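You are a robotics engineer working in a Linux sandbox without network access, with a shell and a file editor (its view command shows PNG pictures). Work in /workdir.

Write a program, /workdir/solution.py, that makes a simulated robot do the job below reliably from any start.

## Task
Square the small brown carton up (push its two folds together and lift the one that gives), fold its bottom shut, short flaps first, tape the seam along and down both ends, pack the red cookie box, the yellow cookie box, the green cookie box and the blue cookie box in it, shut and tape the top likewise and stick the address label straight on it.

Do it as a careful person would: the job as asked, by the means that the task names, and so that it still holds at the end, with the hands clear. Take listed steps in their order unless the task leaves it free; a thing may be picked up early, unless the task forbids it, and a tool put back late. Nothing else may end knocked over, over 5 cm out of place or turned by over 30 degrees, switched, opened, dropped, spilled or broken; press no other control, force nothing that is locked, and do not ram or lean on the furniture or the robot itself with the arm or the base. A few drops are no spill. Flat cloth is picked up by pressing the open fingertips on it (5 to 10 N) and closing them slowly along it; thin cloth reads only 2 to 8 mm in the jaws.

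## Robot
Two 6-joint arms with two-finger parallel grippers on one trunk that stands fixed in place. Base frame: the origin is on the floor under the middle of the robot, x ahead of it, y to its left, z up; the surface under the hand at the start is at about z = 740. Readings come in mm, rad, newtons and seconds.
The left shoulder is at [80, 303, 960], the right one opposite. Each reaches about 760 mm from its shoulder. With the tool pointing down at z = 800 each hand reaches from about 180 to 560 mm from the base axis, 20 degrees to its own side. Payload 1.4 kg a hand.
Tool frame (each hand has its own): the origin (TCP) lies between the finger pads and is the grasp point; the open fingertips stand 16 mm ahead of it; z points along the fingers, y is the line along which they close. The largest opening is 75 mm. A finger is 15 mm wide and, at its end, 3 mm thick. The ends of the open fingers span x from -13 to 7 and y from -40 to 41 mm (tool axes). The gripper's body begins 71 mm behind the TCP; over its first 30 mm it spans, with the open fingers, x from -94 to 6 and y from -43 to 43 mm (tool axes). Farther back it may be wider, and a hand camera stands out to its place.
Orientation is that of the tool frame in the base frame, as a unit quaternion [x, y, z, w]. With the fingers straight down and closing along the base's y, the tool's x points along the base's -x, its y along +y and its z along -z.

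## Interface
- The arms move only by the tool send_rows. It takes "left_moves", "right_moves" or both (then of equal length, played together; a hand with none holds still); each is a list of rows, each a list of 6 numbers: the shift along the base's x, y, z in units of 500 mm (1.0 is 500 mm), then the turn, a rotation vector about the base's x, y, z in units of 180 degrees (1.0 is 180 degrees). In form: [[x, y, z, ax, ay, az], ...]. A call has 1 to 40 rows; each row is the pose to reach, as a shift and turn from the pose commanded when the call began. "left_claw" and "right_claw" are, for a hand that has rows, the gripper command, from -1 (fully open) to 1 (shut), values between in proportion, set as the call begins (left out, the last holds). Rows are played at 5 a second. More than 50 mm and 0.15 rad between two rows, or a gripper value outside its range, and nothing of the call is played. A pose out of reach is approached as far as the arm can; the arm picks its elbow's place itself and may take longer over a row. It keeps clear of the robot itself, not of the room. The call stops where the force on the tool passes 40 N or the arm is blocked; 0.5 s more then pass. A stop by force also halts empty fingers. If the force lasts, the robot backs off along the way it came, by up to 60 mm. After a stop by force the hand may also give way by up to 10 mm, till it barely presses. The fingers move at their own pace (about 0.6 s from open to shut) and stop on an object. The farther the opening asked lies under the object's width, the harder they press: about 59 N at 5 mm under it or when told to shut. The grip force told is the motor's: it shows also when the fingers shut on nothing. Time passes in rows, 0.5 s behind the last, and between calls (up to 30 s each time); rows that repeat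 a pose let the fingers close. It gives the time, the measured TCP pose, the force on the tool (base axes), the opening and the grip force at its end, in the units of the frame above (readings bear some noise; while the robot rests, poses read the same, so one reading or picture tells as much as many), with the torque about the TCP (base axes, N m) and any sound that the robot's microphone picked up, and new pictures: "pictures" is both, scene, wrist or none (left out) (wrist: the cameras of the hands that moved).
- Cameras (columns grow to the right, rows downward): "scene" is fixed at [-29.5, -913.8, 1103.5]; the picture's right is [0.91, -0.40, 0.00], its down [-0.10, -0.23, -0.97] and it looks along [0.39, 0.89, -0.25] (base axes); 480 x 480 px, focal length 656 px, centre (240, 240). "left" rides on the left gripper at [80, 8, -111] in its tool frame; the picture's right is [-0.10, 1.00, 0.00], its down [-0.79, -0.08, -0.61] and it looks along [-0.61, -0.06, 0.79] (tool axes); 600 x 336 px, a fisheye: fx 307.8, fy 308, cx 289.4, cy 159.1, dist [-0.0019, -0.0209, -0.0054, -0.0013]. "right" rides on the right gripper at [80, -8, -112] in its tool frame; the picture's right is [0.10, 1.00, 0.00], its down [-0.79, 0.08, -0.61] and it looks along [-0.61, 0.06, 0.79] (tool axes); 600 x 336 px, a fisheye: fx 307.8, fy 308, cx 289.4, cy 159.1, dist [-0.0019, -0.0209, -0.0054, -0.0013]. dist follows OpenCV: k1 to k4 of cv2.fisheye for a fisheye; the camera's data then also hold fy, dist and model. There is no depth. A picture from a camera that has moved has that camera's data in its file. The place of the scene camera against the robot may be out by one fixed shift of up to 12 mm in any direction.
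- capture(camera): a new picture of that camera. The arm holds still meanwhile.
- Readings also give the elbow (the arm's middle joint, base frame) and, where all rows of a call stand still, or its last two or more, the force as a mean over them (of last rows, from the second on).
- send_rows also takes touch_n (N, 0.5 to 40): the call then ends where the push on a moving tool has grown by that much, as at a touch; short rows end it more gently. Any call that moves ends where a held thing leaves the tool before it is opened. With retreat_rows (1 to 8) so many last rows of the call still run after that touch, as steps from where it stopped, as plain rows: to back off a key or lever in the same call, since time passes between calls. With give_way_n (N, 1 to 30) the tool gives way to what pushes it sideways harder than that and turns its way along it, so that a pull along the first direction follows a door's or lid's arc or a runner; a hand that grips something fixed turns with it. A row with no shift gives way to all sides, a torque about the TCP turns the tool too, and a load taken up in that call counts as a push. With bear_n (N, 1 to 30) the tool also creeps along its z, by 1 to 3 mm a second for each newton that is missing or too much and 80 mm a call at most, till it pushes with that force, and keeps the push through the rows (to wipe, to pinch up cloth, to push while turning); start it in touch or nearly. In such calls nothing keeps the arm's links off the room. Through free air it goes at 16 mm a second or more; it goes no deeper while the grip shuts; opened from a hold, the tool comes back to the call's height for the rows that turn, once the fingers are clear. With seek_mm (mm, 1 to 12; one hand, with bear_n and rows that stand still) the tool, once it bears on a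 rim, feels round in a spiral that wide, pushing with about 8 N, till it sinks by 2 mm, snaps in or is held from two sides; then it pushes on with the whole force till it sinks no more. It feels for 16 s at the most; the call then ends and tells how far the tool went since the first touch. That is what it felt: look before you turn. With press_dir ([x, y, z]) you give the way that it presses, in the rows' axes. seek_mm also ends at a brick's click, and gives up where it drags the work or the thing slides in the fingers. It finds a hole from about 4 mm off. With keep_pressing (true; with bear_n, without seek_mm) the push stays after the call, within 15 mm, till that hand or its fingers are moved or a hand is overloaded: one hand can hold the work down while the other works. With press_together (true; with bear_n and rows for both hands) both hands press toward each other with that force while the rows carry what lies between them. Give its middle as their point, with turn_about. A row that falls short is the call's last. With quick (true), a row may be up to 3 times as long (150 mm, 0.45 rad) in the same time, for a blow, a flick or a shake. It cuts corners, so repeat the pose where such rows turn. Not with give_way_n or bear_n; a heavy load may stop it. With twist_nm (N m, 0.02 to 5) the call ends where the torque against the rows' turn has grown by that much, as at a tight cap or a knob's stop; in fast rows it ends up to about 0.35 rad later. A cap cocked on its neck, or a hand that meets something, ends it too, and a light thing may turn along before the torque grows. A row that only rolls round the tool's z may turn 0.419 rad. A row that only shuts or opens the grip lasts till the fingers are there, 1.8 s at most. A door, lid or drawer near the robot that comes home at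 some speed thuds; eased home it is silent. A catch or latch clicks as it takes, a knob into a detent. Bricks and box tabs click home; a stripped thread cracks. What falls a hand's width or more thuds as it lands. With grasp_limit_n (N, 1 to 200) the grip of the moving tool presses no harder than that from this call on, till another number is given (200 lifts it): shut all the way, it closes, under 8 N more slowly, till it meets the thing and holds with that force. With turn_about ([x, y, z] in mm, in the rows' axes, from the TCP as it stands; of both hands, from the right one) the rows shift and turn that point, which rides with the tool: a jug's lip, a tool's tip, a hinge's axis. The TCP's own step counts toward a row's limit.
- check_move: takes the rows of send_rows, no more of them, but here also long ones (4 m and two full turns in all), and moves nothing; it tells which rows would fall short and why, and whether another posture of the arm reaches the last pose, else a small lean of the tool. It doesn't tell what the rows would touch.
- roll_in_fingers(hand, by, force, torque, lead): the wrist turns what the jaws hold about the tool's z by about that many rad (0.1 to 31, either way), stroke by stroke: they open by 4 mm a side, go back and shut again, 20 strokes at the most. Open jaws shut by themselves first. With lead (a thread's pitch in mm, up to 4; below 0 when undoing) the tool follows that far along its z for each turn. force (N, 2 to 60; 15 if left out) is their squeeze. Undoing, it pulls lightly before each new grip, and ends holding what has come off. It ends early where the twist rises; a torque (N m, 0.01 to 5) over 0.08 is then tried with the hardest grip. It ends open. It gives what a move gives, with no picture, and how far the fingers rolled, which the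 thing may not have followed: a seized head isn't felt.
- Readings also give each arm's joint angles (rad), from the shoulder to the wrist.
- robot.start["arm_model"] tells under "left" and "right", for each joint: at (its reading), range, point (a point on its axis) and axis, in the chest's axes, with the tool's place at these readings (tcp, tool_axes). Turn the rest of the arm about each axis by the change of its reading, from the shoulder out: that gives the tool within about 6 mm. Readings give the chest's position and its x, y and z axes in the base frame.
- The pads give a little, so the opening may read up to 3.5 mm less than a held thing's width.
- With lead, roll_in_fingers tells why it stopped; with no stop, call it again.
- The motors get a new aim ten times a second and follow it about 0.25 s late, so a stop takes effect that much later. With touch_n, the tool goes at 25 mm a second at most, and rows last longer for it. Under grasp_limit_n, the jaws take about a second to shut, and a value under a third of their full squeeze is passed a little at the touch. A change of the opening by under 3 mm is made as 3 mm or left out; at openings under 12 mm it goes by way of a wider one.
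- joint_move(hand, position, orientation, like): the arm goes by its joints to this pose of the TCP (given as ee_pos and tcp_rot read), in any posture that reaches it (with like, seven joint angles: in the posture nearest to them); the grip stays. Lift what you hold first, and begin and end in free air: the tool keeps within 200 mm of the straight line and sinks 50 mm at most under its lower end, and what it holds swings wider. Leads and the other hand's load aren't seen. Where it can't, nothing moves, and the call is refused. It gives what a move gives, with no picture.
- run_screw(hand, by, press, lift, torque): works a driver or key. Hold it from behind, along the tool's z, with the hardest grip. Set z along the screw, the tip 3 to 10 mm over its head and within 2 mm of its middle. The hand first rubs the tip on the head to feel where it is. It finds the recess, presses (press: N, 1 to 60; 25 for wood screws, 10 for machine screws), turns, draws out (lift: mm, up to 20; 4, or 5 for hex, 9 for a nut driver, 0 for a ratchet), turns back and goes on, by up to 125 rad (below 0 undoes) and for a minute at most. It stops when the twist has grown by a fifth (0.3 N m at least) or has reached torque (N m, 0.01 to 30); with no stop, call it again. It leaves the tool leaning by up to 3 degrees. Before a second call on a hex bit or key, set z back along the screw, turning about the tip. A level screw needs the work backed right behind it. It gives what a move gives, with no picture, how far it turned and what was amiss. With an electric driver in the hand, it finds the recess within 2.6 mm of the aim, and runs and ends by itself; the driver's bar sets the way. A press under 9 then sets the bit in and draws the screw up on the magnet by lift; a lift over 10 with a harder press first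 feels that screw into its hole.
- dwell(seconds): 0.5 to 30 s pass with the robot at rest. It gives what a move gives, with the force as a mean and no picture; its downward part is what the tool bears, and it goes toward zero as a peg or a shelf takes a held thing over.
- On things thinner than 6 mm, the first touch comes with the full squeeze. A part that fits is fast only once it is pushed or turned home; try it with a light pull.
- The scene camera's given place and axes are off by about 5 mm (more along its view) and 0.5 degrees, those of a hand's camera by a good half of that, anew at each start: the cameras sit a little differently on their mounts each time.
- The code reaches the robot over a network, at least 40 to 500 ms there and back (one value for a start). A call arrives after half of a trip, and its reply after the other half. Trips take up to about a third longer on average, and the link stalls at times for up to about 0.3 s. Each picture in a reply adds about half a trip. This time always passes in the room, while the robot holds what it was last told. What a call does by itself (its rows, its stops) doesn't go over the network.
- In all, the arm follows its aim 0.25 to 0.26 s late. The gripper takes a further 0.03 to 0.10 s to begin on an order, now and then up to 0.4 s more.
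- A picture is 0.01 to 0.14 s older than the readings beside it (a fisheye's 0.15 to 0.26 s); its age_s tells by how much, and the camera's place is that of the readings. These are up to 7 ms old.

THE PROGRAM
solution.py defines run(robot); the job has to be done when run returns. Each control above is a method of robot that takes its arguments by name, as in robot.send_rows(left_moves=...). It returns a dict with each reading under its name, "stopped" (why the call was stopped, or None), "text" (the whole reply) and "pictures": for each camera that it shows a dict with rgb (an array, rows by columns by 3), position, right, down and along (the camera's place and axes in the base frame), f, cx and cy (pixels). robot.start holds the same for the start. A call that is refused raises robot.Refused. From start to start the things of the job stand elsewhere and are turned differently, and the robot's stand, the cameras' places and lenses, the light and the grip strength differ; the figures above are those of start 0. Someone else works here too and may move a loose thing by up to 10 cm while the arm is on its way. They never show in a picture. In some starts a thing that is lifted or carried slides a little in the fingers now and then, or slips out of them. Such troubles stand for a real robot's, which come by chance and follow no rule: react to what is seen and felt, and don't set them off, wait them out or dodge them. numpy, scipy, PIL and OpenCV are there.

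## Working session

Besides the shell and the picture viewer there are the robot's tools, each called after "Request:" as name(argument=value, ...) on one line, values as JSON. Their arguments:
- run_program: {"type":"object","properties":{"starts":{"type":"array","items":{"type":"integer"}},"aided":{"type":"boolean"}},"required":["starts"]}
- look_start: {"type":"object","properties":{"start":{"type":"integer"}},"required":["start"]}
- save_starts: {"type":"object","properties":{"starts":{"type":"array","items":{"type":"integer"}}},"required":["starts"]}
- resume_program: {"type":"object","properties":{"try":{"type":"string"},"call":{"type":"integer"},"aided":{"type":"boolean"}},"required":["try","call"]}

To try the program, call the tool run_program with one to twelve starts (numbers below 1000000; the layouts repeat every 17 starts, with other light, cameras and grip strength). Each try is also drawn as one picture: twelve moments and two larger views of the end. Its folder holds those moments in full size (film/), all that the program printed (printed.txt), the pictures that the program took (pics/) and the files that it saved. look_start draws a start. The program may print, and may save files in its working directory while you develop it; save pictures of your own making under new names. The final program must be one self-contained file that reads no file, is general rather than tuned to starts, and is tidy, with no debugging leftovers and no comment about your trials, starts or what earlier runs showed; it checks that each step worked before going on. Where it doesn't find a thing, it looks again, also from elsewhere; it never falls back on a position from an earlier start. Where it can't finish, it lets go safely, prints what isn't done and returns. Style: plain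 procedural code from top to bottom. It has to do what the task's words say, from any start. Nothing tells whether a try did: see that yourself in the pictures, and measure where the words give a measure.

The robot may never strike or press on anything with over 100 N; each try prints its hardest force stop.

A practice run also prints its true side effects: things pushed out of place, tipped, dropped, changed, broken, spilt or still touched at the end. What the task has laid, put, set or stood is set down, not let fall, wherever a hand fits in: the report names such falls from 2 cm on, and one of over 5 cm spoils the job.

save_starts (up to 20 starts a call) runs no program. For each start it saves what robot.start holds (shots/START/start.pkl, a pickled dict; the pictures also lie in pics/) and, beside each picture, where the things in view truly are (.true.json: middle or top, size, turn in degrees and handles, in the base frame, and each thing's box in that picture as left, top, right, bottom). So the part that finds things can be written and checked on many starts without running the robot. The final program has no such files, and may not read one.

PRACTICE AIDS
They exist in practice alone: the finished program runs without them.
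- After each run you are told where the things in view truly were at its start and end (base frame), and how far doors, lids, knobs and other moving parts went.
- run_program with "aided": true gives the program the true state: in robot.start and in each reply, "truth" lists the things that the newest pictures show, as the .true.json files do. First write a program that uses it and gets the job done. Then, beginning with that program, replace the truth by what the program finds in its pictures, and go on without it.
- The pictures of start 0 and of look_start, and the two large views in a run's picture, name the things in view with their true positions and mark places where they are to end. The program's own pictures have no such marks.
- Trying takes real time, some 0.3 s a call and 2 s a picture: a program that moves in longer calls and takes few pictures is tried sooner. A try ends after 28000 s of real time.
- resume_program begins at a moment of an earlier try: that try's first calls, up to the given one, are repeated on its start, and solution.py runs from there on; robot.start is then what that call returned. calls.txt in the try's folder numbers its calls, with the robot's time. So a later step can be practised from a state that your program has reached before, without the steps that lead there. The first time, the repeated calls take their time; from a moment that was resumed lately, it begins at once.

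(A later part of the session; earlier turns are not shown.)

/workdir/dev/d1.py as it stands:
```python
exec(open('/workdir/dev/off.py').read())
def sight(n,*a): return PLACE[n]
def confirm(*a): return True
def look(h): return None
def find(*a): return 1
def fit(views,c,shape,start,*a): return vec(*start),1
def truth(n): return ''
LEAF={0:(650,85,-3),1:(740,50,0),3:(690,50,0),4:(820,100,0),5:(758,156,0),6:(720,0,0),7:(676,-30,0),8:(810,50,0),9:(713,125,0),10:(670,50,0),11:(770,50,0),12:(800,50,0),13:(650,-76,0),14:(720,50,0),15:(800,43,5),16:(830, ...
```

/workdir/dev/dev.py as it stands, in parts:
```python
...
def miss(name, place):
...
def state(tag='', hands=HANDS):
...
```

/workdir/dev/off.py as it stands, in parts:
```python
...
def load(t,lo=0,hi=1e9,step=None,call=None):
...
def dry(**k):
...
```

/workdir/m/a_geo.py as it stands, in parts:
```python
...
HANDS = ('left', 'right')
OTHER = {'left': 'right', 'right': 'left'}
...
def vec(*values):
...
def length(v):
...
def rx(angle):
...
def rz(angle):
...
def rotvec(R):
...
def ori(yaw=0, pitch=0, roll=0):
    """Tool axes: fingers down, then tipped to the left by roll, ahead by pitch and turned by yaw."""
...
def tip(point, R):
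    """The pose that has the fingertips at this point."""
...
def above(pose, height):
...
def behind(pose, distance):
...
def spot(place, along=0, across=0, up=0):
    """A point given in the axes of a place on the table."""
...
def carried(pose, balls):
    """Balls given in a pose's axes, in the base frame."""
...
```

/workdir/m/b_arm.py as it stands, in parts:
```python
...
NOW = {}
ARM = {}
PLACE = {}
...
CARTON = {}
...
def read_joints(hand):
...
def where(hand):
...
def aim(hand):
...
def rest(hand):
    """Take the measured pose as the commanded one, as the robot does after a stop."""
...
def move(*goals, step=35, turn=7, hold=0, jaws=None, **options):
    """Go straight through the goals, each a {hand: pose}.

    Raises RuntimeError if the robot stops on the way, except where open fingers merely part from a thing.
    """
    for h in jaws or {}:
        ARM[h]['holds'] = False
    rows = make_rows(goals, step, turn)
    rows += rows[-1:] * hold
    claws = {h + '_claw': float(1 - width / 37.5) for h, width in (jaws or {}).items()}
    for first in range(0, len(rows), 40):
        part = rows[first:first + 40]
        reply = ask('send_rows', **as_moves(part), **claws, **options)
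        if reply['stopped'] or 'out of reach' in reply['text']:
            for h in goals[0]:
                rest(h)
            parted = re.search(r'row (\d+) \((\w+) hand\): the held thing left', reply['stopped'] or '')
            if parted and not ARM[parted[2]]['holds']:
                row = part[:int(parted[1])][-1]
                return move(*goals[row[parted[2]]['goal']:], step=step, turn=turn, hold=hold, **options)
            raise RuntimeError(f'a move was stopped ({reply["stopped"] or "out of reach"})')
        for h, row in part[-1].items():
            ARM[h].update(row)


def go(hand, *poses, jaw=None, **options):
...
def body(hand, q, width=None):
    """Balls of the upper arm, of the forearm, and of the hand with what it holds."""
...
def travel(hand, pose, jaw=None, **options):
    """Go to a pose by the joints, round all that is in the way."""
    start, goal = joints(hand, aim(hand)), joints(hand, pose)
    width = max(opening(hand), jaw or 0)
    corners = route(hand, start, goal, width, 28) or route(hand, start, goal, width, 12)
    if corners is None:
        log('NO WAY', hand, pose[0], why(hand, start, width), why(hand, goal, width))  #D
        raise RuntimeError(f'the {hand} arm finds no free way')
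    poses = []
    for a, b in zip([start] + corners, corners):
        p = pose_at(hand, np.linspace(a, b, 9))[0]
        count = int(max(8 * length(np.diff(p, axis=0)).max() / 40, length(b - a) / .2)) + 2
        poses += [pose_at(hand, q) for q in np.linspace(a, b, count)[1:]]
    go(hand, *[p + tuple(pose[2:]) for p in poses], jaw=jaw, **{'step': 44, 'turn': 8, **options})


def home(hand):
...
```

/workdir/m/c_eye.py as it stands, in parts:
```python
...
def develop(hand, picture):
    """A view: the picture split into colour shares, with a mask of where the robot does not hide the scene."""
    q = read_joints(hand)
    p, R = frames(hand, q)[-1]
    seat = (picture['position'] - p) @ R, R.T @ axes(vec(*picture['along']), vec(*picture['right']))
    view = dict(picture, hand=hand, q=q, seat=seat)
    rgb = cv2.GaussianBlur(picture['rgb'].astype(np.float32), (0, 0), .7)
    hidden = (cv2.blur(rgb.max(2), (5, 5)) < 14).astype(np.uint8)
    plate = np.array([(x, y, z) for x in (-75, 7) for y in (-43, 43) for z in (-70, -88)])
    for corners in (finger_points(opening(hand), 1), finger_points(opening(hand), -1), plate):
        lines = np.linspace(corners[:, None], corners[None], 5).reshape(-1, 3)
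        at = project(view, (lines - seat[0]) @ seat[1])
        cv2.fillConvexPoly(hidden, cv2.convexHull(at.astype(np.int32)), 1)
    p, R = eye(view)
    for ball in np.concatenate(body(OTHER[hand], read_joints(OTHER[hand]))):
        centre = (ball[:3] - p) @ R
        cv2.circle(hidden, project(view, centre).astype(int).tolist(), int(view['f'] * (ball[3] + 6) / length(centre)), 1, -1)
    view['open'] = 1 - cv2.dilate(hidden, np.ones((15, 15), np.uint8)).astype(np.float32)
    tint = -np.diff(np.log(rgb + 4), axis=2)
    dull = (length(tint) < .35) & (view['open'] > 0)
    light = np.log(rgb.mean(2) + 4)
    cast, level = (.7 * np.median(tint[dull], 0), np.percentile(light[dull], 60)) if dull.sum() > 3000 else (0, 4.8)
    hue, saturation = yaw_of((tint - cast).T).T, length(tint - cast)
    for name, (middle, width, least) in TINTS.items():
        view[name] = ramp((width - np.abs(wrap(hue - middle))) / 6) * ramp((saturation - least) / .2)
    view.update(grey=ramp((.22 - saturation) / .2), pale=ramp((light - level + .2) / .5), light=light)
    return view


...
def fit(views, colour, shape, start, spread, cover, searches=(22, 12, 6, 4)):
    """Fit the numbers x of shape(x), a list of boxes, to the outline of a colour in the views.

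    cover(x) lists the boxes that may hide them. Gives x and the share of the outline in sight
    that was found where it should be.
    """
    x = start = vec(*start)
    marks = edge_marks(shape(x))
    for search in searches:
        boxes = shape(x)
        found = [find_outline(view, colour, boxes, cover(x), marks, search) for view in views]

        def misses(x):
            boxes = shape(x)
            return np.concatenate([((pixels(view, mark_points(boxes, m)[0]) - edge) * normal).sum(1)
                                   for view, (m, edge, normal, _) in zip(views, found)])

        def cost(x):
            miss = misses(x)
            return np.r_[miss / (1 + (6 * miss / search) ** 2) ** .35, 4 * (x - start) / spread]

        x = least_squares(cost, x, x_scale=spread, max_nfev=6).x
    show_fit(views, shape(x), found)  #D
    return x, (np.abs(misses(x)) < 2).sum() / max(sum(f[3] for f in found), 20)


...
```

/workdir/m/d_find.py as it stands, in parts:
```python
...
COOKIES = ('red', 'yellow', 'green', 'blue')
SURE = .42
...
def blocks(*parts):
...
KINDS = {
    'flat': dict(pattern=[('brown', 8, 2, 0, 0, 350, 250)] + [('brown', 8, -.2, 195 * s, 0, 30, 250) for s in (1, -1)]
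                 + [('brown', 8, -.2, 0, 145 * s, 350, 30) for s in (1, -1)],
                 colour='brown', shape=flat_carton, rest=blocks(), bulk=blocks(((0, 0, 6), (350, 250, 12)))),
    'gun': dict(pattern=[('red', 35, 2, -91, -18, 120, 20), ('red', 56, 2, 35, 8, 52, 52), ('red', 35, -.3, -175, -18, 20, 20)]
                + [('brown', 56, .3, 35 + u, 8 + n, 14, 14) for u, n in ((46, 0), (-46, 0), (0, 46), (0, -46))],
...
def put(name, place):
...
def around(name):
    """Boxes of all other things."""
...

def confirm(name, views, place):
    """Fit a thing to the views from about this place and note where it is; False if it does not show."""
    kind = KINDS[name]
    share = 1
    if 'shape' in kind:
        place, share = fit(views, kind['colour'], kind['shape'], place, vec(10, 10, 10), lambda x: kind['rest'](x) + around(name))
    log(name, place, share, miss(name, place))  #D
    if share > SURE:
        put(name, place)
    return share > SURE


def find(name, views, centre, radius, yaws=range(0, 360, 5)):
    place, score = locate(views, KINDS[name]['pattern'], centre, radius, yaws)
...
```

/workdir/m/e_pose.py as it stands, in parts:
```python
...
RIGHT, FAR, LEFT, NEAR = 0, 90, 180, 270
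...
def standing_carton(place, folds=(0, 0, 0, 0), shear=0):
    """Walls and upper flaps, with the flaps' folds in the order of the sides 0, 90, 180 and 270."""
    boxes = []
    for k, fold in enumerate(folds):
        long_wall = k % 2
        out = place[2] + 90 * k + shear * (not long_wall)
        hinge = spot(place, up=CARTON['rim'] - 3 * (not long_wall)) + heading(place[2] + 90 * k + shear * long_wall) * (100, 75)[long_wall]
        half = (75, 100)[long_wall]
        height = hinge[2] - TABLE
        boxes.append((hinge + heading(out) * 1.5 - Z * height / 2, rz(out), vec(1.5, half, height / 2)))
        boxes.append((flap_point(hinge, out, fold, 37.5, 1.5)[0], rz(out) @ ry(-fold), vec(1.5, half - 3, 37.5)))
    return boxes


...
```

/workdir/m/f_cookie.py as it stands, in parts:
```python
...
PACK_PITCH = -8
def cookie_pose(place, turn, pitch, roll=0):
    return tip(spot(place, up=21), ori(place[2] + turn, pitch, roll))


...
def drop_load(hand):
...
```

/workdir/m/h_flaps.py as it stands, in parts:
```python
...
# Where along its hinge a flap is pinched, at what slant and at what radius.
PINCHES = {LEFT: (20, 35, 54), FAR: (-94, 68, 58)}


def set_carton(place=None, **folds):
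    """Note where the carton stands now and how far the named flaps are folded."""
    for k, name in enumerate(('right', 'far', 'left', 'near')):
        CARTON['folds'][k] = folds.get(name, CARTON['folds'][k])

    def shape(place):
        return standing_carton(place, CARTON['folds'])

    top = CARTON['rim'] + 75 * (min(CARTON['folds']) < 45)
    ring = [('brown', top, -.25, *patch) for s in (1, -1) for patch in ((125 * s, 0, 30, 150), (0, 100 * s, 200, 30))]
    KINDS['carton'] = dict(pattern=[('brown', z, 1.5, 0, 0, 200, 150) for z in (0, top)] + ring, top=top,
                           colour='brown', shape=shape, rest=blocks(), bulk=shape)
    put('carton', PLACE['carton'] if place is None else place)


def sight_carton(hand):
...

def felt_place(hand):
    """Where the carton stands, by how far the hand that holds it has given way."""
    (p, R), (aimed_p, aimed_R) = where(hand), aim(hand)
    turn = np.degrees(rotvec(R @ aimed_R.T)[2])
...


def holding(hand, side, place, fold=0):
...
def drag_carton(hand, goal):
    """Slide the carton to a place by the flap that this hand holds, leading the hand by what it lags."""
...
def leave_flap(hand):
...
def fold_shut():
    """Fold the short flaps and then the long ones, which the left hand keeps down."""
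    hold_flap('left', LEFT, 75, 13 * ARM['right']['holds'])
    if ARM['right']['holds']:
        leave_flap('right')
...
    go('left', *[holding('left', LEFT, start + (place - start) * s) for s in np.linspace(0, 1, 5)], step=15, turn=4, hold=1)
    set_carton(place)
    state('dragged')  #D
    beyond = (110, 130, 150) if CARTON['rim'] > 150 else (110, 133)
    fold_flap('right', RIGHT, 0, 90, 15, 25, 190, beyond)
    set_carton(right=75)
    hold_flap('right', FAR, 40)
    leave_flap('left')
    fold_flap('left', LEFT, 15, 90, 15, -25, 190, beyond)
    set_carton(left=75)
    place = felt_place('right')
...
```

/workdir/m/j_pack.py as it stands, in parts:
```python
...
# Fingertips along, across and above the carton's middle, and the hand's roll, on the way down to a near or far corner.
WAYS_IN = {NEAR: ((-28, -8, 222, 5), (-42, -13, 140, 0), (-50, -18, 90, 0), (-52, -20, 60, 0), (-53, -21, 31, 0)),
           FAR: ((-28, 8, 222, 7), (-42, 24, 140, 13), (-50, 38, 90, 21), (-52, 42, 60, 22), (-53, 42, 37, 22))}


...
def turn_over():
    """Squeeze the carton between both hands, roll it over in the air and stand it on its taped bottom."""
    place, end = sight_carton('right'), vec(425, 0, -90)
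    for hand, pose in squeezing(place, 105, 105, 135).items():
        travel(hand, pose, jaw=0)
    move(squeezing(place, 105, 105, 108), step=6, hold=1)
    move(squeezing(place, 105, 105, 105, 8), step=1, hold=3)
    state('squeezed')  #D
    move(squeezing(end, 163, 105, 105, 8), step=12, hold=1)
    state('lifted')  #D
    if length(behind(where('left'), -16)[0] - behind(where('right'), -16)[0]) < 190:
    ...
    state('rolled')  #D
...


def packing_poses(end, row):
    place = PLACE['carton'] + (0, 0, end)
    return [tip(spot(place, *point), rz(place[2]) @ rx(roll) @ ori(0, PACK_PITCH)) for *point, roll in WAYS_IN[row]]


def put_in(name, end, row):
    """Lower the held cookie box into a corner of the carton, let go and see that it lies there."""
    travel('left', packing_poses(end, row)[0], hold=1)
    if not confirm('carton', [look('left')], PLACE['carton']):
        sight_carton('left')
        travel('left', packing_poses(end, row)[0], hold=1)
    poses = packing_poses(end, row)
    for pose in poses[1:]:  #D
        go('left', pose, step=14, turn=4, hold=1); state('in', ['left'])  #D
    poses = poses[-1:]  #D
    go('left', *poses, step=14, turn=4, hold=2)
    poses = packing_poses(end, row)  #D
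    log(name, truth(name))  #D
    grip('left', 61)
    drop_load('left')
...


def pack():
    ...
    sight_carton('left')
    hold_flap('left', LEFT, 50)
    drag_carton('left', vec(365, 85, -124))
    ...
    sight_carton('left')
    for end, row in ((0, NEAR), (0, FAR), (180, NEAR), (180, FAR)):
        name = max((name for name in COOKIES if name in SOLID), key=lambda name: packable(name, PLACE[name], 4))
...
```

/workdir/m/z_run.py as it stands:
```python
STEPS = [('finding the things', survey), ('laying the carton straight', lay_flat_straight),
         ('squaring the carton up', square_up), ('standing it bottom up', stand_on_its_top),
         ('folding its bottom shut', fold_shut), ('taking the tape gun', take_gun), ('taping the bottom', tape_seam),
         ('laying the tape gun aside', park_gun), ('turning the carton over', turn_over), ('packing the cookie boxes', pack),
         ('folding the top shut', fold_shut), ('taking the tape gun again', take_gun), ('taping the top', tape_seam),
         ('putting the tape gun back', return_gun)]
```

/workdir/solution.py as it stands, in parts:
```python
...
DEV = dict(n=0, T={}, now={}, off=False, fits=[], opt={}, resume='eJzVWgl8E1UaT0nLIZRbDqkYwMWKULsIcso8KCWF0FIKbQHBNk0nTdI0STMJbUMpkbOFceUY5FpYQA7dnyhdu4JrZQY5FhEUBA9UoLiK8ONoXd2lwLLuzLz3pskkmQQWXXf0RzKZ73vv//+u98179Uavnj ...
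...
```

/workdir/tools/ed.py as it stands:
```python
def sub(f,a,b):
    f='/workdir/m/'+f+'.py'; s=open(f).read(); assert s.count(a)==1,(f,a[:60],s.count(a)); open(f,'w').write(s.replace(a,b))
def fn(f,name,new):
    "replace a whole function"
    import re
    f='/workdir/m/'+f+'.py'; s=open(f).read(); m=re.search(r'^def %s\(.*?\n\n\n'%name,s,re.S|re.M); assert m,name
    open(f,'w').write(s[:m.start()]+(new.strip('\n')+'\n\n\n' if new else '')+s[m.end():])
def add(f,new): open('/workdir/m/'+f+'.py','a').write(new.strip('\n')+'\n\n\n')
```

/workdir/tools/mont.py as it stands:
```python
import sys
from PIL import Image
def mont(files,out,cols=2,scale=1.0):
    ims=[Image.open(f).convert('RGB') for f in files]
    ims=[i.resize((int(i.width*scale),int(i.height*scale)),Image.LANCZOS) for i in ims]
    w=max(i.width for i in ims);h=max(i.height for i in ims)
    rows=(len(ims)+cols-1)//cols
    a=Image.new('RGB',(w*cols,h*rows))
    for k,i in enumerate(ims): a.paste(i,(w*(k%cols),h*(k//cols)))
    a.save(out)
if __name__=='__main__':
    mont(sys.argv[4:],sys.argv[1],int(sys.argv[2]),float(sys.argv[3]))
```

```bash
cd /workdir && N=70 W=140 tools/l 107_start0 212 430
```

```text
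#216 == 8 turning the carton over t 440 cpu 0
#218 carton [422.3 -7.8 -88.8] 0.84 miss [-0.2 4.7 0.9]
#222 squeezed l d[-7 -2 -8] F[0 8 0] w0 r d[-5 2 -1] F[0 -7 1] w0 mid [421 -8 865] y-91 t90 th88 Bb90 Fb90 Lb90 Rb90
#223 lifted l d[-5 -3 -12] F[-1 7 -3] w0 r d[-2 1 -1] F[1 -8 -1] w0 mid [426 -2 920] y-91 t90 th88 Bb90 Fb90 Lb90 Rb90
#225 rolled l d[-7 -2 -14] F[0 7 -1] w0 r d[-3 4 -2] F[0 -7 0] w0 mid [416 -2 874] y-88 t84 th88 Bb90 Fb90 Lb90 Rb90
#226 down l d[5 -2 7] F[0 8 4] w0 r d[-1 2 -1] F[-1 -8 2] w0 mid [426 -1 794] y-90 t90 th88 Bb90 Fb90 Lb90 Rb90
#229 == 9 packing the cookie boxes t 492 cpu 2
#231 carton [425.6 -3.3 -89.5] 0.55 miss [-0.4 -2.8 1. ]
#235 holds l d[-5 0 -11] F[-1 -1 3] w2 r d[1 0 0] F[0 0 -2] w0 t90 th88
#236 [0.7 6.1 -0.6] l d[-2 -6 -3] F[1 -2 2] w2 r d[1 0 0] F[0 0 0] w0 t92 th88
#237 [-0.1 0.7 0. ] l d[-2 -7 -2] F[0 -1 1] w2 r d[1 0 0] F[-1 1 -1] w0 t92 th88
#242 carton [367.9 80.6 -125.6] 0.57 miss [-0.1 1.1 -0.8]
#244 red [302.9 314.2 102.8] 0.79 miss [-2.1 3.2 -0.2]
#247 took red (0, -8, 0) 51.8 [302. 310. 810.] y-76.0 t0
#249 carton [368.3 79.3 -126.5] 0.44 miss [0.3 -0.2 -1.7]
#250 in l d[-5 -1 -10] F[-1 0 -1] w52 mid [368 80 791] y-125 t90 th88
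#251 in l d[-5 0 -9] F[-1 0 1] w52 t90 th88
#252 in l d[-6 0 -10] F[0 0 -1] w52 mid [368 80 791] y-125 t90 th88
#253 in l d[-1 1 -3] F[0 1 2] w52 mid [368 80 791] y-125 t90 th88
#254 red [384. 137. 775.] y55.0 t1
#257 red [382. 138. 765.] y55.0 t0
#257 out l d[-4 1 -8] F[0 0 -1] w61 mid [364 82 791] y-126 t90 th88
#259 yellow [413.1 428. 36.4] 0.59 miss [0.1 3. 0.4]
#262 took yellow (0, -8, 0) 51.5 [413. 428. 808.] y-142.0 t0
#264 carton [367.1 81. -123.1] 0.37 miss [3.1 -0.5 2.5]
#266 weak carton [376.3 95.3 -174.5] 0.40
#266 carton [378.5 92.2 -172.6] 0.04 miss [14.5 10.7 -47. ]
#268 carton [363.9 82. -125.5] 0.47 miss [-0.1 0.5 0.1]
#270 in l d[-6 0 -10] F[0 0 0] w52 mid [364 82 791] y-126 t90 th88
#271 in l d[-8 0 -10] F[0 0 0] w52 t90 th88
#272 in l d[-5 -2 -5] F[-1 0 3] w52 mid [364 82 791] y-126 t90 th88
#273 in l d[12 -10 14] F[-2 0 7] w50 t90 th88
#274 yellow [438. 90. 800.] y55.0 t27
#277 yellow [443. 86. 765.] y55.0 t0
#277 out l d[-5 0 -10] F[0 2 0] w61 mid [378 78 791] y-125 t90 th88
#279 green [339.6 489.3 20.7] 0.62 miss [-0.4 2.3 0.7]
#282 took green (0, -8, 0) 51.8 [340. 488. 808.] y21.0 t0
#283 low slack left -2.2 [29. 33. 64. 90. 83. 82.]
#284 carton [369.5 76. -120.4] 0.32 miss [-8.5 -2. 4.6]
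#285 low slack left -0.80 [26. 29. 69. 89. 81. 76.]
#286 weak carton [343.9 22. -101.5] 0.41
#286 carton [348.2 28.5 -108.5] 0.09 miss [-29.8 -49.5 16.5]
#288 weak carton [375.9 18. -173.5] 0.42
#288 carton [386.8 14.6 -170.9] 0.06 miss [8.8 -63.4 -45.9]
#290 carton [382.1 47.1 -170.6] 0.09 miss [4.1 -30.9 -45.6]
#308 weak carton [376. 74. -125.5] 0.44
#308 carton [377.5 77.6 -124.8] 0.45 miss [-0.5 -0.4 0.2]
#309 low slack left -4.6 [29. 37. 58. 93. 83. 83.]
#310 low slack left 0.18 [29. 36. 63. 88. 83. 83.]
#310 in l d[-4 1 -8] F[2 -1 0] w52 mid [378 78 791] y-125 t90 th88
#311 in l d[-4 1 -9] F[1 0 0] w52 t90 th88
#312 in l d[-4 1 -9] F[0 0 0] w52 mid [378 78 791] y-125 t90 th88
#313 in l d[1 -1 -2] F[0 0 1] w52 mid [378 78 791] y-125 t90 th88 Ft-3
#314 green [369. 23. 773.] y56.0 t4
#315 !  the left forearm leant on something, up to 4 N:
#316 low slack left -4.6 [29. 37. 58. 93. 83. 83.]
#317 green [366. 26. 765.] y57.0 t0
#317 out l d[16 -12 -10] F[-2 0 -1] w61 mid [379 76 791] y-124 t90 th88
#317 carry blue [533.1 452.9 2.2] left (0, 18, 0) [410.9 432.3 78.9]
#319 low slack left -2.6 [26. 35. 58. 91. 83. 74.]
#320 blue [536.5 456.4 -0.7] 0.79 miss [2.5 2.4 0.3]
#323 took blue (0, 18, 0) 51.6 [532. 453. 804.] y179.0 t1
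#328 blue [405.6 434.5 79.4] 0.79 miss [-0.4 4.5 -0.6]
#330 blue [404.5 433.5 79.4] 0.79 miss [-1.5 3.5 -0.6]
#333 took blue (0, -8, 0) 51.2 [402. 430. 806.] y-100.0 t0
#334 low slack left -5.0 [29. 35. 62. 93. 83. 83.]
#335 carton [380.6 75.8 -124.7] 0.36 miss [1.6 0.3 -0.6]
#336 low slack left -3.2 [26. 31. 66. 91. 81. 76.]
#337 weak carton [325.5 -2.4 -116.8] 0.28
#337 carton [329.1 1.3 -124. ] 0.15 miss [-49.9 -74.2 -0. ]
```

```bash
cd /workdir; python3 tools/mont.py view/a.png 2 1 runs/107_start0/fit231*.jpg runs/107_start0/fit264*.jpg runs/107_start0/fit284*.jpg runs/107_start0/fit286*.jpg; grep -h '!' runs/098_start0/log.txt | cut -c1-140 | head; grep -o '^#[0-9]*\| l d\[[^]]*\]' runs/098_start0/log.txt | tr '\n' ' ' | sed 's/#[0-9]* #/#/g; s/#[0-9]* #/#/g' | cut -c200-1100
```

```text
#108 ! stopped in row 4 (right hand): the held thing left the tool; the commanded pose is now the measured one
] #99  l d[-5 -2 -4] #100  l d[-5 -2 -4] #102  l d[-1 1 -2] #103  l d[-1 1 -2] #109  l d[-1 0 -2] #110  l d[-1 0 -2] #111  l d[-1 0 -2] #112  l d[-1 0 -2] #115  l d[-4 6 -11] #118  l d[-6 1 -10] #121  l d[-6 -6 -10] #122  l d[-5 0 -11] #123  l d[-6 -2 -12] #124  l d[-6 -2 -11] #125  l d[-4 0 -11] #126  l d[-4 1 -11] #129  l d[-5 4 -12] #131  l d[-5 -1 -11] #134  l d[-5 -1 -11] #139  l d[-6 -8 -7] #140  l d[-3 12 -9] #141  l d[-3 10 -11] #142  l d[-2 8 -11] #143  l d[-2 7 -11] #146  l d[-7 8 -10] #148  l d[-5 0 -9] #150  l d[-7 0 -3] #151  l d[-7 0 -3] #152  l d[-6 0 -3] #156  l d[2 1 -8] #157  l d[-12 1 -11] #158  l d[-15 1 -13] #159  l d[-15 1 -11] #160  l d[-12 1 -14] #161  l d[-11 0 -12] #162  l d[-9 -1 -1] #164  l d[-9 -1 -1] #165  l d[-5 -4 -2] #166  l d[-5 -2 -3] #167  l d[-2 -2 -1] 
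```

View /workdir/view/a.png

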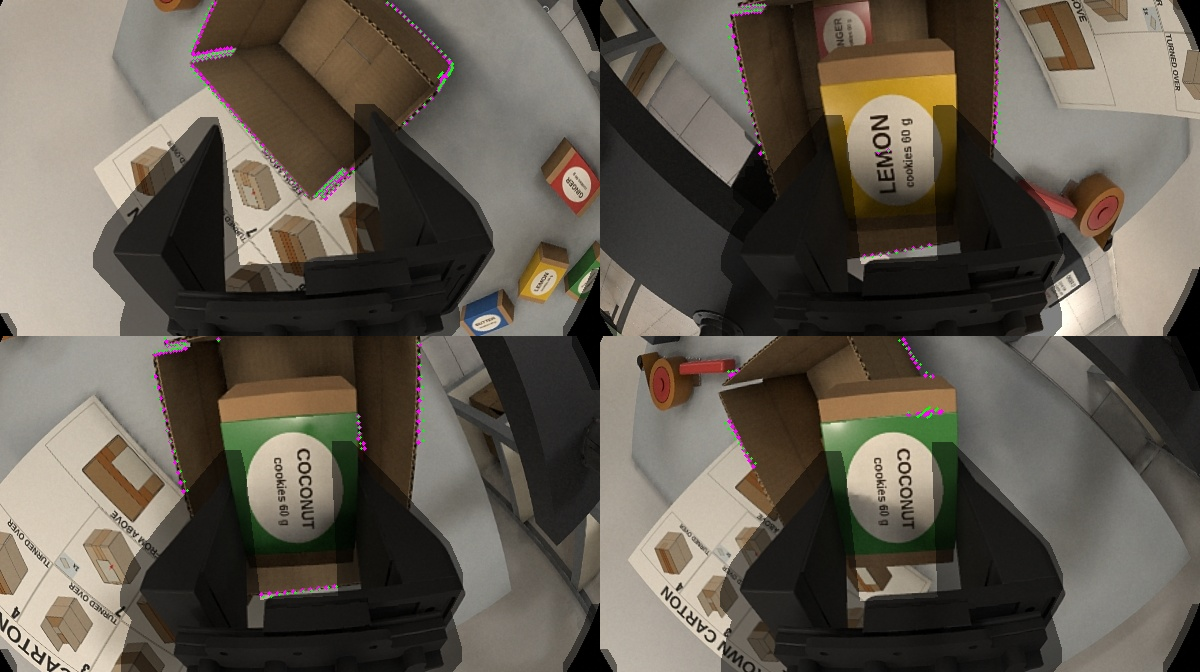

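```bash
cd /workdir && python3 - <<'E'
exec(open('tools/ed.py').read())
sub('b_arm',"""            for h in goals[0]:
                rest(h)
""","""            aims = {h: ARM[h]['aim'] for h in HANDS}
            for h in HANDS if reply['stopped'] else goals[0]:
                rest(h)
""")
sub('b_arm',"""                row = part[:int(parted[1])][-1]
                return move(*goals[row[parted[2]]['goal']:], step=step, turn=turn, hold=hold, **options)
""","""                left_over = goals[part[:int(parted[1])][-1][next(iter(goals[0]))]['goal']:]
                return move(*[{**aims, **goal} for goal in left_over], step=step, turn=turn, hold=hold, **options)
""")
sub('b_arm',"""**{'step': 44, 'turn': 8, **options})
""","""**{'step': 44, 'turn': 8, **options})
    if options.get('hold') and length(where(hand)[0] - aim(hand)[0]) > 8: log('lag', hand, where(hand)[0] - aim(hand)[0])  #D
""")
sub('c_eye',"for ball in np.concatenate(body(OTHER[hand], read_joints(OTHER[hand]))):","for ball in np.concatenate(body(OTHER[hand], read_joints(OTHER[hand])) + (carried(where(hand), ARM[hand]['load']),)):")
sub('c_eye',"(np.abs(misses(x)) < 2).sum()","(np.abs(misses(x)) < search / 2).sum()")
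fn('d_find','confirm','''
def confirm(name, views, place):
    """Fit a thing to the views from about this place and note where it is; False if it does not show."""
    kind = {'spread': (10, 10, 10), 'searches': (22, 12, 6, 4), **KINDS[name]}
    share = 1
    if 'shape' in kind:
        place, share = fit(views, kind['colour'], kind['shape'], np.r_[place, 0][:len(kind['spread'])], vec(*kind['spread']),
                           lambda x: kind['rest'](x) + around(name), kind['searches'])
    log(name, place, share, miss(name, place))  #D
    if share > SURE:
        put(name, place)
    return share > SURE
''')
sub('e_pose',"vec(1.5, half - 3, 37.5)","vec(1.5, half + 1, 37.5)")
sub('e_pose',"vec(1.5, half, height / 2)","vec(1.5, half + 1, height / 2)")
sub('h_flaps',"return standing_carton(place, CARTON['folds'])","return standing_carton(place, CARTON['folds'], *place[3:])")
sub('h_flaps',"rest=blocks(), bulk=shape)","rest=blocks(), bulk=shape, spread=(10, 10, 6, 3), searches=(32, 18, 10, 7))")
fn('h_flaps','hold_flap','''
def hold_flap(hand, side, width):
    """Pinch an upright flap."""
    pose = holding(hand, side, PLACE['carton'])
    travel(hand, above(behind(pose, 25), 35), jaw=width)
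    go(hand, pose, step=15, hold=1)
    if not .4 < grip(hand, 0) < 10:
        raise RuntimeError('the fingers missed a flap')
    state('holds')  #D
''')
sub('h_flaps',"""    hold_flap('left', LEFT, 75, 13 * ARM['right']['holds'])
    if ARM['right']['holds']:
        leave_flap('right')
    start, place = PLACE['carton'], vec(422, 5 if CARTON['rim'] > 150 else -20, -85)
    go('left', *[holding('left', LEFT, start + (place - start) * s) for s in np.linspace(0, 1, 5)], step=15, turn=4, hold=1)
    set_carton(place)
""","""    sight_carton('left')
    hold_flap('left', LEFT, 60)
    leave_flap('right')
    sight_carton('right')
    drag_carton('left', WORK_PLACE)
""")
sub('h_flaps',"""FAR: (-94, 68, 58)}
""","""FAR: (-94, 68, 58)}
WORK_PLACE = vec(421, -10, -85)
""")
sub('j_pack',"""WAYS_IN = {NEAR: ((-28, -8, 222, 5), (-42, -13, 140, 0), (-50, -18, 90, 0), (-52, -20, 60, 0), (-53, -21, 31, 0)),
           FAR: ((-28, 8, 222, 7), (-42, 24, 140, 13), (-50, 38, 90, 21), (-52, 42, 60, 22), (-53, 42, 37, 22))}
""","""WAYS_IN = {NEAR: ((-28, 0, 219, 14), (-42, -11, 140, 2), (-50, -18, 90, 0), (-52, -21, 60, 0), (-53, -22, 32, 0)),
           FAR: ((-28, 8, 219, 14), (-42, 24, 140, 15), (-50, 35, 90, 17), (-52, 40, 62, 17), (-53, 41, 42, 17))}
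PACKING_PLACE = vec(362, 88, -124)
""")
fn('j_pack','put_in','''
def put_in(name, end, row):
    """Lower the held cookie box into a corner of the carton, let go and see that it lies there."""
    poses = packing_poses(end, row)
    travel('left', poses[0])
    go('left', *poses[1:], step=14, turn=4, hold=2)
    log(name, truth(name)); state('in')  #D
    grip('left', 61)
    drop_load('left')
    go('left', *poses[-2::-1], step=14, turn=4, hold=1)
    score = locate([look('left')], KINDS[name]['pattern'], poses[-1][0], 32, PLACE['carton'][2] + vec(-10, 0, 10))[1]
    log(name, truth(name), score); state('out')  #D
    return score > .2
''')
sub('j_pack',"place = PLACE['carton'] + (0, 0, end)","place = felt_place('right') + (0, 0, end)")
sub('j_pack',"""    sight_carton('left')
    hold_flap('left', LEFT, 50)
    drag_carton('left', vec(365, 85, -124))
    leave_flap('left')
    sight_carton('left')
""","""    sight_carton('right')
    hold_flap('right', FAR, 50)
    drag_carton('right', PACKING_PLACE)
    sight_carton('left')
""")
fn('h_flaps','felt_place','''
def felt_place(hand):
    """Where the carton stands, by how far the hand that holds it has given way."""
    (p, R), (aimed_p, aimed_R) = where(hand), aim(hand)
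    turn = np.degrees(rotvec(R @ aimed_R.T)[2])
    return vec(*(p + rz(turn) @ (spot(PLACE['carton']) - aimed_p))[:2], PLACE['carton'][2] + turn)
''')
sub('f_cookie',"tip(spot(place, up=21)","tip(spot(place, up=22)")
E
cat > /tmp/a.py <<'E'
exec(open('/workdir/dev/d1.py').read())
load('107_start0',1e9,step=9); NOW.update(left_opening=12,right_opening=22)
dry(held=2,mute=('table','carton')+COOKIES,sthr=7,thr=8)
_g=grip
def grip(h,w,f=200):
    DEV['held']=52 if f==15 else 2; return _g(h,w,f)
def locate(*a): return 0,1
def log(*a): pass
for k in (9,10): print(STEPS[k][0]); STEPS[k][1]()
E
tools/o
```

```text
packing the cookie boxes
   put_in:53 l J6:29 arm=0
   put_in:57 l J4:27 arm=-2
Traceback (most recent call last):
  File "/tmp/a.py", line 9, in <module>
    for k in (9,10): print(STEPS[k][0]); STEPS[k][1]()
                                         ~~~~~~~~~~~^^
  File "/workdir/m/j_pack.py", line 77, in pack
    put_in(name, end, row)
    ~~~~~~^^^^^^^^^^^^^^^^
  File "/workdir/m/j_pack.py", line 52, in put_in
    travel('left', poses[0])
    ~~~~~~^^^^^^^^^^^^^^^^^^
  File "/workdir/m/b_arm.py", line 231, in travel
    go(hand, *[p + tuple(pose[2:]) for p in poses], jaw=jaw, **{'step': 44, 'turn': 8, **options})
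    ~~^^^^^^^^^^^^^^^^^^^^^^^^^^^^^^^^^^^^^^^^^^^^^^^^^^^^^^^^^^^^^^^^^^^^^^^^^^^^^^^^^^^^^^^^^^^^
  File "/workdir/m/b_arm.py", line 146, in go
    move(*[{hand: pose} for pose in poses], jaws=None if jaw is None else {hand: jaw}, **options)
    ~~~~^^^^^^^^^^^^^^^^^^^^^^^^^^^^^^^^^^^^^^^^^^^^^^^^^^^^^^^^^^^^^^^^^^^^^^^^^^^^^^^^^^^^^^^^^
  File "/workdir/m/b_arm.py", line 126, in move
    rows = make_rows(goals, step, turn)
  File "/workdir/m/b_arm.py", line 98, in make_rows
    raise RuntimeError(f'a pose lies out of the {h} arm\'s reach')
RuntimeError: a pose lies out of the left arm's reach
```

```bash
cd /workdir && python3 - <<'E'
exec(open('tools/ed.py').read())
fn('j_pack','packing_poses','''
def packing_poses(end, row):
    """The way down into the corner between two walls; the camera passes over the flap at that end."""
    place = felt_place('right')
    return [tip(spot(place, along if end == RIGHT else -along, across, up), rz(place[2]) @ rx(roll) @ ori(180 - end, PACK_PITCH))
            for along, across, up, roll in WAYS_IN[row]]
''')
sub('j_pack',"((0, NEAR), (0, FAR), (180, NEAR), (180, FAR))","((LEFT, NEAR), (LEFT, FAR), (RIGHT, NEAR), (RIGHT, FAR))")
s=open('m/j_pack.py').read()
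for a in (28,42,50,52,53): s=s.replace("(-%d, "%a,"(%d, "%a)
open('m/j_pack.py','w').write(s)
E
tools/o
```

```text
packing the cookie boxes
   put_in:55 l J6:29 arm=0
   put_in:59 l J4:27 arm=-2
   put_in:55 l J4:28 arm=4
   put_in:59 l J4:28 arm=4
folding the top shut
   leave_flap:73 r J4:2 
   fold_flap:99 r J4:6 
   hold_flap:42 r J4:6 
```

```bash
cd /workdir && python3 tools/mk.py && cat > tools/s <<'E'
#!/bin/bash
# s TRY: steps, oddities and failures
grep -E '==|FAIL|!|weak|lag|Error|NO WAY|REACH|low slack (left|right) -' /workdir/runs/$1/log.txt | grep -v 'heard: \(rip\|snap\)' | sed -E 's/== ([0-9]+) .*/=\1/' | cut -c1-${W:-130} | tr '\n' ';' | sed 's/; *#/; #/g' | cut -c1-${N:-1800}; echo
E
chmod +x tools/s
```

```text
(no output)
```

Request:
run_program(starts=[0,4], aided=true)

```text
start 0: the program ran to its end; ended at 232 s after 119 calls; force stops 0; side effects: post carton back bottom is still touched; picture: runs/108_start0/film.png
truly, at the start (base frame, mm): small brown carton middle [350.0, 84.0, 741.0], turned -99.0 degrees; red cookie box middle [305.0, 311.0, 759.0], turned -77.0 degrees; small brown carton inside top [306.0, 91.0, 818.0], turned -99.0 degrees; yellow cookie box middle [413.0, 425.0, 759.0], turned -144.0 degrees; green cookie box middle [437.0, 292.0, 759.0], turned -54.0 degrees; blue cookie box middle [534.0, 454.0, 759.0], turned 179.0 degrees; address label middle [371.0, -434.0, 815.0], turned -90.0 degrees; small brown carton back bottom flap middle [239.0, -50.0, 750.0], turned to 0.0 degrees (shut 90.0, open 0.0); small brown carton back wall middle [326.0, -64.0, 750.0], turned to 178.0 degrees (shut 90.0, open 0.0); small brown carton right wall middle [322.0, -89.0, 744.0], turned to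 2.0 degrees (shut 90.0, open 0.0); small brown carton front bottom flap middle [263.0, 98.0, 741.0], turned to 0.0 degrees (shut 90.0, open 0.0); small brown carton left bottom flap middle [271.0, 122.0, 748.0], turned to 0.0 degrees (shut 90.0, open 0.0); small brown carton left wall middle [354.0, 108.0, 748.0], turned to 2.0 degrees (shut 90.0, open 0.0); small brown carton back top flap middle [413.0, -78.0, 750.0], turned to 0.0 degrees (shut 90.0, open 0.0); small brown carton right top flap middle [405.0, -103.0, 744.0], turned to -0.0 degrees (shut 90.0, open 0.0); small brown carton front top flap middle [437.0, 70.0, 741.0], turned to 0.0 degrees (shut 90.0, open 0.0)
truly, at the end (base frame, mm): small brown carton middle [313.0, 3.0, 867.0], turned -90.0 degrees; red cookie box middle [305.0, 311.0, 759.0], turned -77.0 degrees; small brown carton inside top [390.0, 4.0, 911.0], turned -90.0 degrees; yellow cookie box middle [413.0, 425.0, 759.0], turned -144.0 degrees; green cookie box middle [339.0, 487.0, 759.0], turned 20.0 degrees; blue cookie box middle [534.0, 454.0, 759.0], turned 179.0 degrees; address label middle [371.0, -434.0, 815.0], turned -90.0 degrees; small brown carton back bottom flap middle [465.0, -8.0, 955.0], turned to 1.0 degrees (shut 90.0, open 0.0); small brown carton right bottom flap middle [390.0, -103.0, 953.0], turned to -0.0 degrees (shut 90.0, open 0.0); small brown carton left bottom flap middle [389.0, 100.0, 950.0], turned to -0.0 degrees (shut 90.0, open 0.0); small brown carton back wall middle [466.0, -9.0, 867.0], turned to 95.2 degrees (shut 90.0, open 0.0); small brown carton right wall middle [390.0, -105.0, 868.0], turned to 84.8 degrees (shut 90.0, open 0.0); small brown carton front bottom flap middle [314.0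, 4.0, 955.0], turned to 1.1 degrees (shut 90.0, open 0.0); small brown carton left wall middle [389.0, 99.0, 865.0], turned to 84.8 degrees (shut 90.0, open 0.0); small brown carton back top flap middle [466.0, -11.0, 779.0], turned to 0.3 degrees (shut 90.0, open 0.0); small brown carton right top flap middle [390.0, -106.0, 784.0], turned to -0.0 degrees (shut 90.0, open 0.0)
truly, parts that move: small brown carton back bottom flap turns from 90 (shut) to 0 (open) degrees: 0 at the start, -8.6 to 2.2 on the way, 1 at the end; small brown carton back wall turns from 90 (shut) to 0 (open) degrees: 178 at the start, 45 to 178 on the way, 95.2 at the end; small brown carton right wall turns from 90 (shut) to 0 (open) degrees: 2 at the start, 2 to 135 on the way, 84.8 at the end; small brown carton front bottom flap turns from 90 (shut) to 0 (open) degrees: 0 at the start, 0 to 1.7 on the way, 1.1 at the end; small brown carton left bottom flap turns from 90 (shut) to 0 (open) degrees: 0 at the start, 0 to 0 on the way, -0 at the end; small brown carton left wall turns from 90 (shut) to 0 (open) degrees: 2 at the start, 2 to 135 on the way, 84.8 at the end; small brown carton back top flap turns from 90 (shut) to 0 (open) degrees: 0 at the start, 0 to 0.3 on the way, 0.3 at the end; small brown carton right top flap turns from 90 (shut) to 0 (open) degrees: -0 at the start, -0 to -0 on the way, -0 at the end
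FAIL 4 # 119 the right arm finds no free way

start 4: the program ran to its end; ended at 392 s after 179 calls; force stops 0; side effects: post carton left bottom is still touched; post carton left top is still touched; post carton front bottom is still touched; picture: runs/108_start4/film.png
truly, at the start (base frame, mm): small brown carton middle [456.0, 30.0, 741.0], turned -101.0 degrees; red cookie box middle [437.0, 376.0, 759.0], turned -102.0 degrees; small brown carton inside top [412.0, 39.0, 818.0], turned -101.0 degrees; yellow cookie box middle [543.0, 223.0, 759.0], turned 1.0 degrees; green cookie box middle [688.0, 219.0, 759.0], turned 95.0 degrees; blue cookie box middle [632.0, -95.0, 759.0], turned -161.0 degrees; address label middle [447.0, -472.0, 815.0], turned -91.0 degrees; small brown carton left bottom flap middle [378.0, 71.0, 748.0], turned to 0.0 degrees (shut 90.0, open 0.0); label feeder middle [473.0, -472.0, 777.0], turned -91.0 degrees; small brown carton front bottom flap middle [370.0, 47.0, 741.0], turned to 0.0 degrees (shut 90.0, open 0.0); small brown carton left wall middle [461.0, 55.0, 748.0], turned to 2.0 degrees (shut 90.0, open 0.0); red tape gun middle [425.0, -311.0, 769.0], turned 6.0 degrees; small brown carton left top flap middle [544.0, 38.0, 748.0], turned to 0.0 degrees (shut 90.0, open 0.0); small brown carton front top flap middle [542.0, 13.0, 741.0], turned to 0.0 degrees (shut 90.0, open 0.0); small brown carton back bottom flap middle [340.0, -100.0, 750.0], turned to 0.0 degrees (shut 90.0, open 0.0); small brown carton right bottom flap middle [339.0, -125.0, 744.0], turned to -0.0 degrees (shut 90.0, open 0.0)
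truly, at the end (base frame, mm): small brown carton middle [240.0, 185.0, 954.0], turned -67.0 degrees; red cookie box middle [490.0, 344.0, 759.0], turned -79.0 degrees; green cookie box middle [688.0, 219.0, 759.0], turned 95.0 degrees; blue cookie box middle [493.0, 488.0, 759.0], turned 163.0 degrees; address label middle [447.0, -472.0, 815.0], turned -91.0 degrees; small brown carton left bottom flap middle [313.0, 284.0, 995.0], turned to 0.9 degrees (shut 90.0, open 0.0); small brown carton front bottom flap middle [290.0, 191.0, 1026.0], turned to -5.9 degrees (shut 90.0, open 0.0); small brown carton left wall middle [262.0, 277.0, 927.0], turned to 64.3 degrees (shut 90.0, open 0.0); small brown carton back bottom flap middle [415.0, 194.0, 931.0], turned to -1.2 degrees (shut 90.0, open 0.0); small brown carton left top flap middle [212.0, 262.0, 861.0], turned to 11.7 degrees (shut 90.0, open 0.0); small brown carton back wall middle [362.0, 186.0, 862.0], turned to 115.7 degrees (shut 90.0, open 0.0); small brown carton front top flap middle [186.0, 177.0, 885.0], turned to -2.8 degrees (shut 90.0, open 0.0); small brown carton right bottom flap middle [391.0, 101.0, 956.0], turned to 0.1 degrees (shut 90.0, open 0.0); small brown carton right wall middle [340.0, 94.0, 888.0], turned to 64.3 degrees (shut 90.0, open 0.0); small brown carton back top flap middle [309.0, 178.0, 792.0], turned to 1.3 degrees (shut 90.0, open 0.0); small brown carton right top flap middle [289.0, 87.0, 821.0], turned to 1.2 degrees (shut 90.0, open 0.0)
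truly, parts that move: small brown carton left bottom flap turns from 90 (shut) to 0 (open) degrees: 0 at the start, -64.6 to 53.1 on the way, 0.9 at the end; small brown carton front bottom flap turns from 90 (shut) to 0 (open) degrees: 0 at the start, -5.9 to 0.3 on the way, -5.9 at the end; small brown carton left wall turns from 90 (shut) to 0 (open) degrees: 2 at the start, 2 to 135 on the way, 64.3 at the end; small brown carton left top flap turns from 90 (shut) to 0 (open) degrees: 0 at the start, -1.3 to 11.7 on the way, 11.7 at the end; small brown carton front top flap turns from 90 (shut) to 0 (open) degrees: 0 at the start, -2.8 to 5.4 on the way, -2.8 at the end; small brown carton back bottom flap turns from 90 (shut) to 0 (open) degrees: 0 at the start, -7.3 to 2.4 on the way, -1.2 at the end; small brown carton right bottom flap turns from 90 (shut) to 0 (open) degrees: -0 at the start, -0 to 0.1 on the way, 0.1 at the end; small brown carton right wall turns from 90 (shut) to 0 (open) degrees: 2 at the start, 2 to 89.3 on the way, 64.3 at the end
FAIL 4 # 179 the carton was not found
```

```bash
cd /workdir; tools/s 108_start0; tools/s 108_start4
```

```text
#0 =0; #64 =1; #84 =2; #105 =3; #108 ! stopped in row 4 (right hand): the held thing left the tool; the commanded pose is now the measured one; #113 =4; #115 weak carton [536. -127. -94.] 0.38; #117 weak carton [536. -123. -90.] 0.31; #119 weak carton [304. -167. -46.] 0.35; #119 NO WAY right [300. -300. 1010.] {'carton': -1, 'arm': 40} {'table': 71, 'trunk': 71}; #119 FAIL the right arm finds no free way ['fold_shut', 'sight_carton', 'sight', 'travel'];

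#0 =0; #64 =1; #88 weak blue [330.3 170. 50. ] 0.20; #88 weak blue [330.3 170. 50. ] 0.20; #117 =2; #138 =3; #145 =4; #147 weak carton [524. -167. -110.] 0.23; #149 weak carton [368. -7. -102.] 0.31; #156 weak carton [514.4 129.5 -61.6] 0.23; #159 weak carton [434.4 137.5 -41.6] 0.29; #161 weak carton [434.4 137.5 -41.6] 0.29; #163 lag left [43.4 -1.5 -4.4]; #165 lag left [-9.7 4.8 2.4]; #169 lag left [9.9 5.5 -0.6]; #179 weak carton [424. 306. -77.6] 0.41; #179 FAIL the carton was not found ['fold_shut', 'sight_carton', 'sight'];
```

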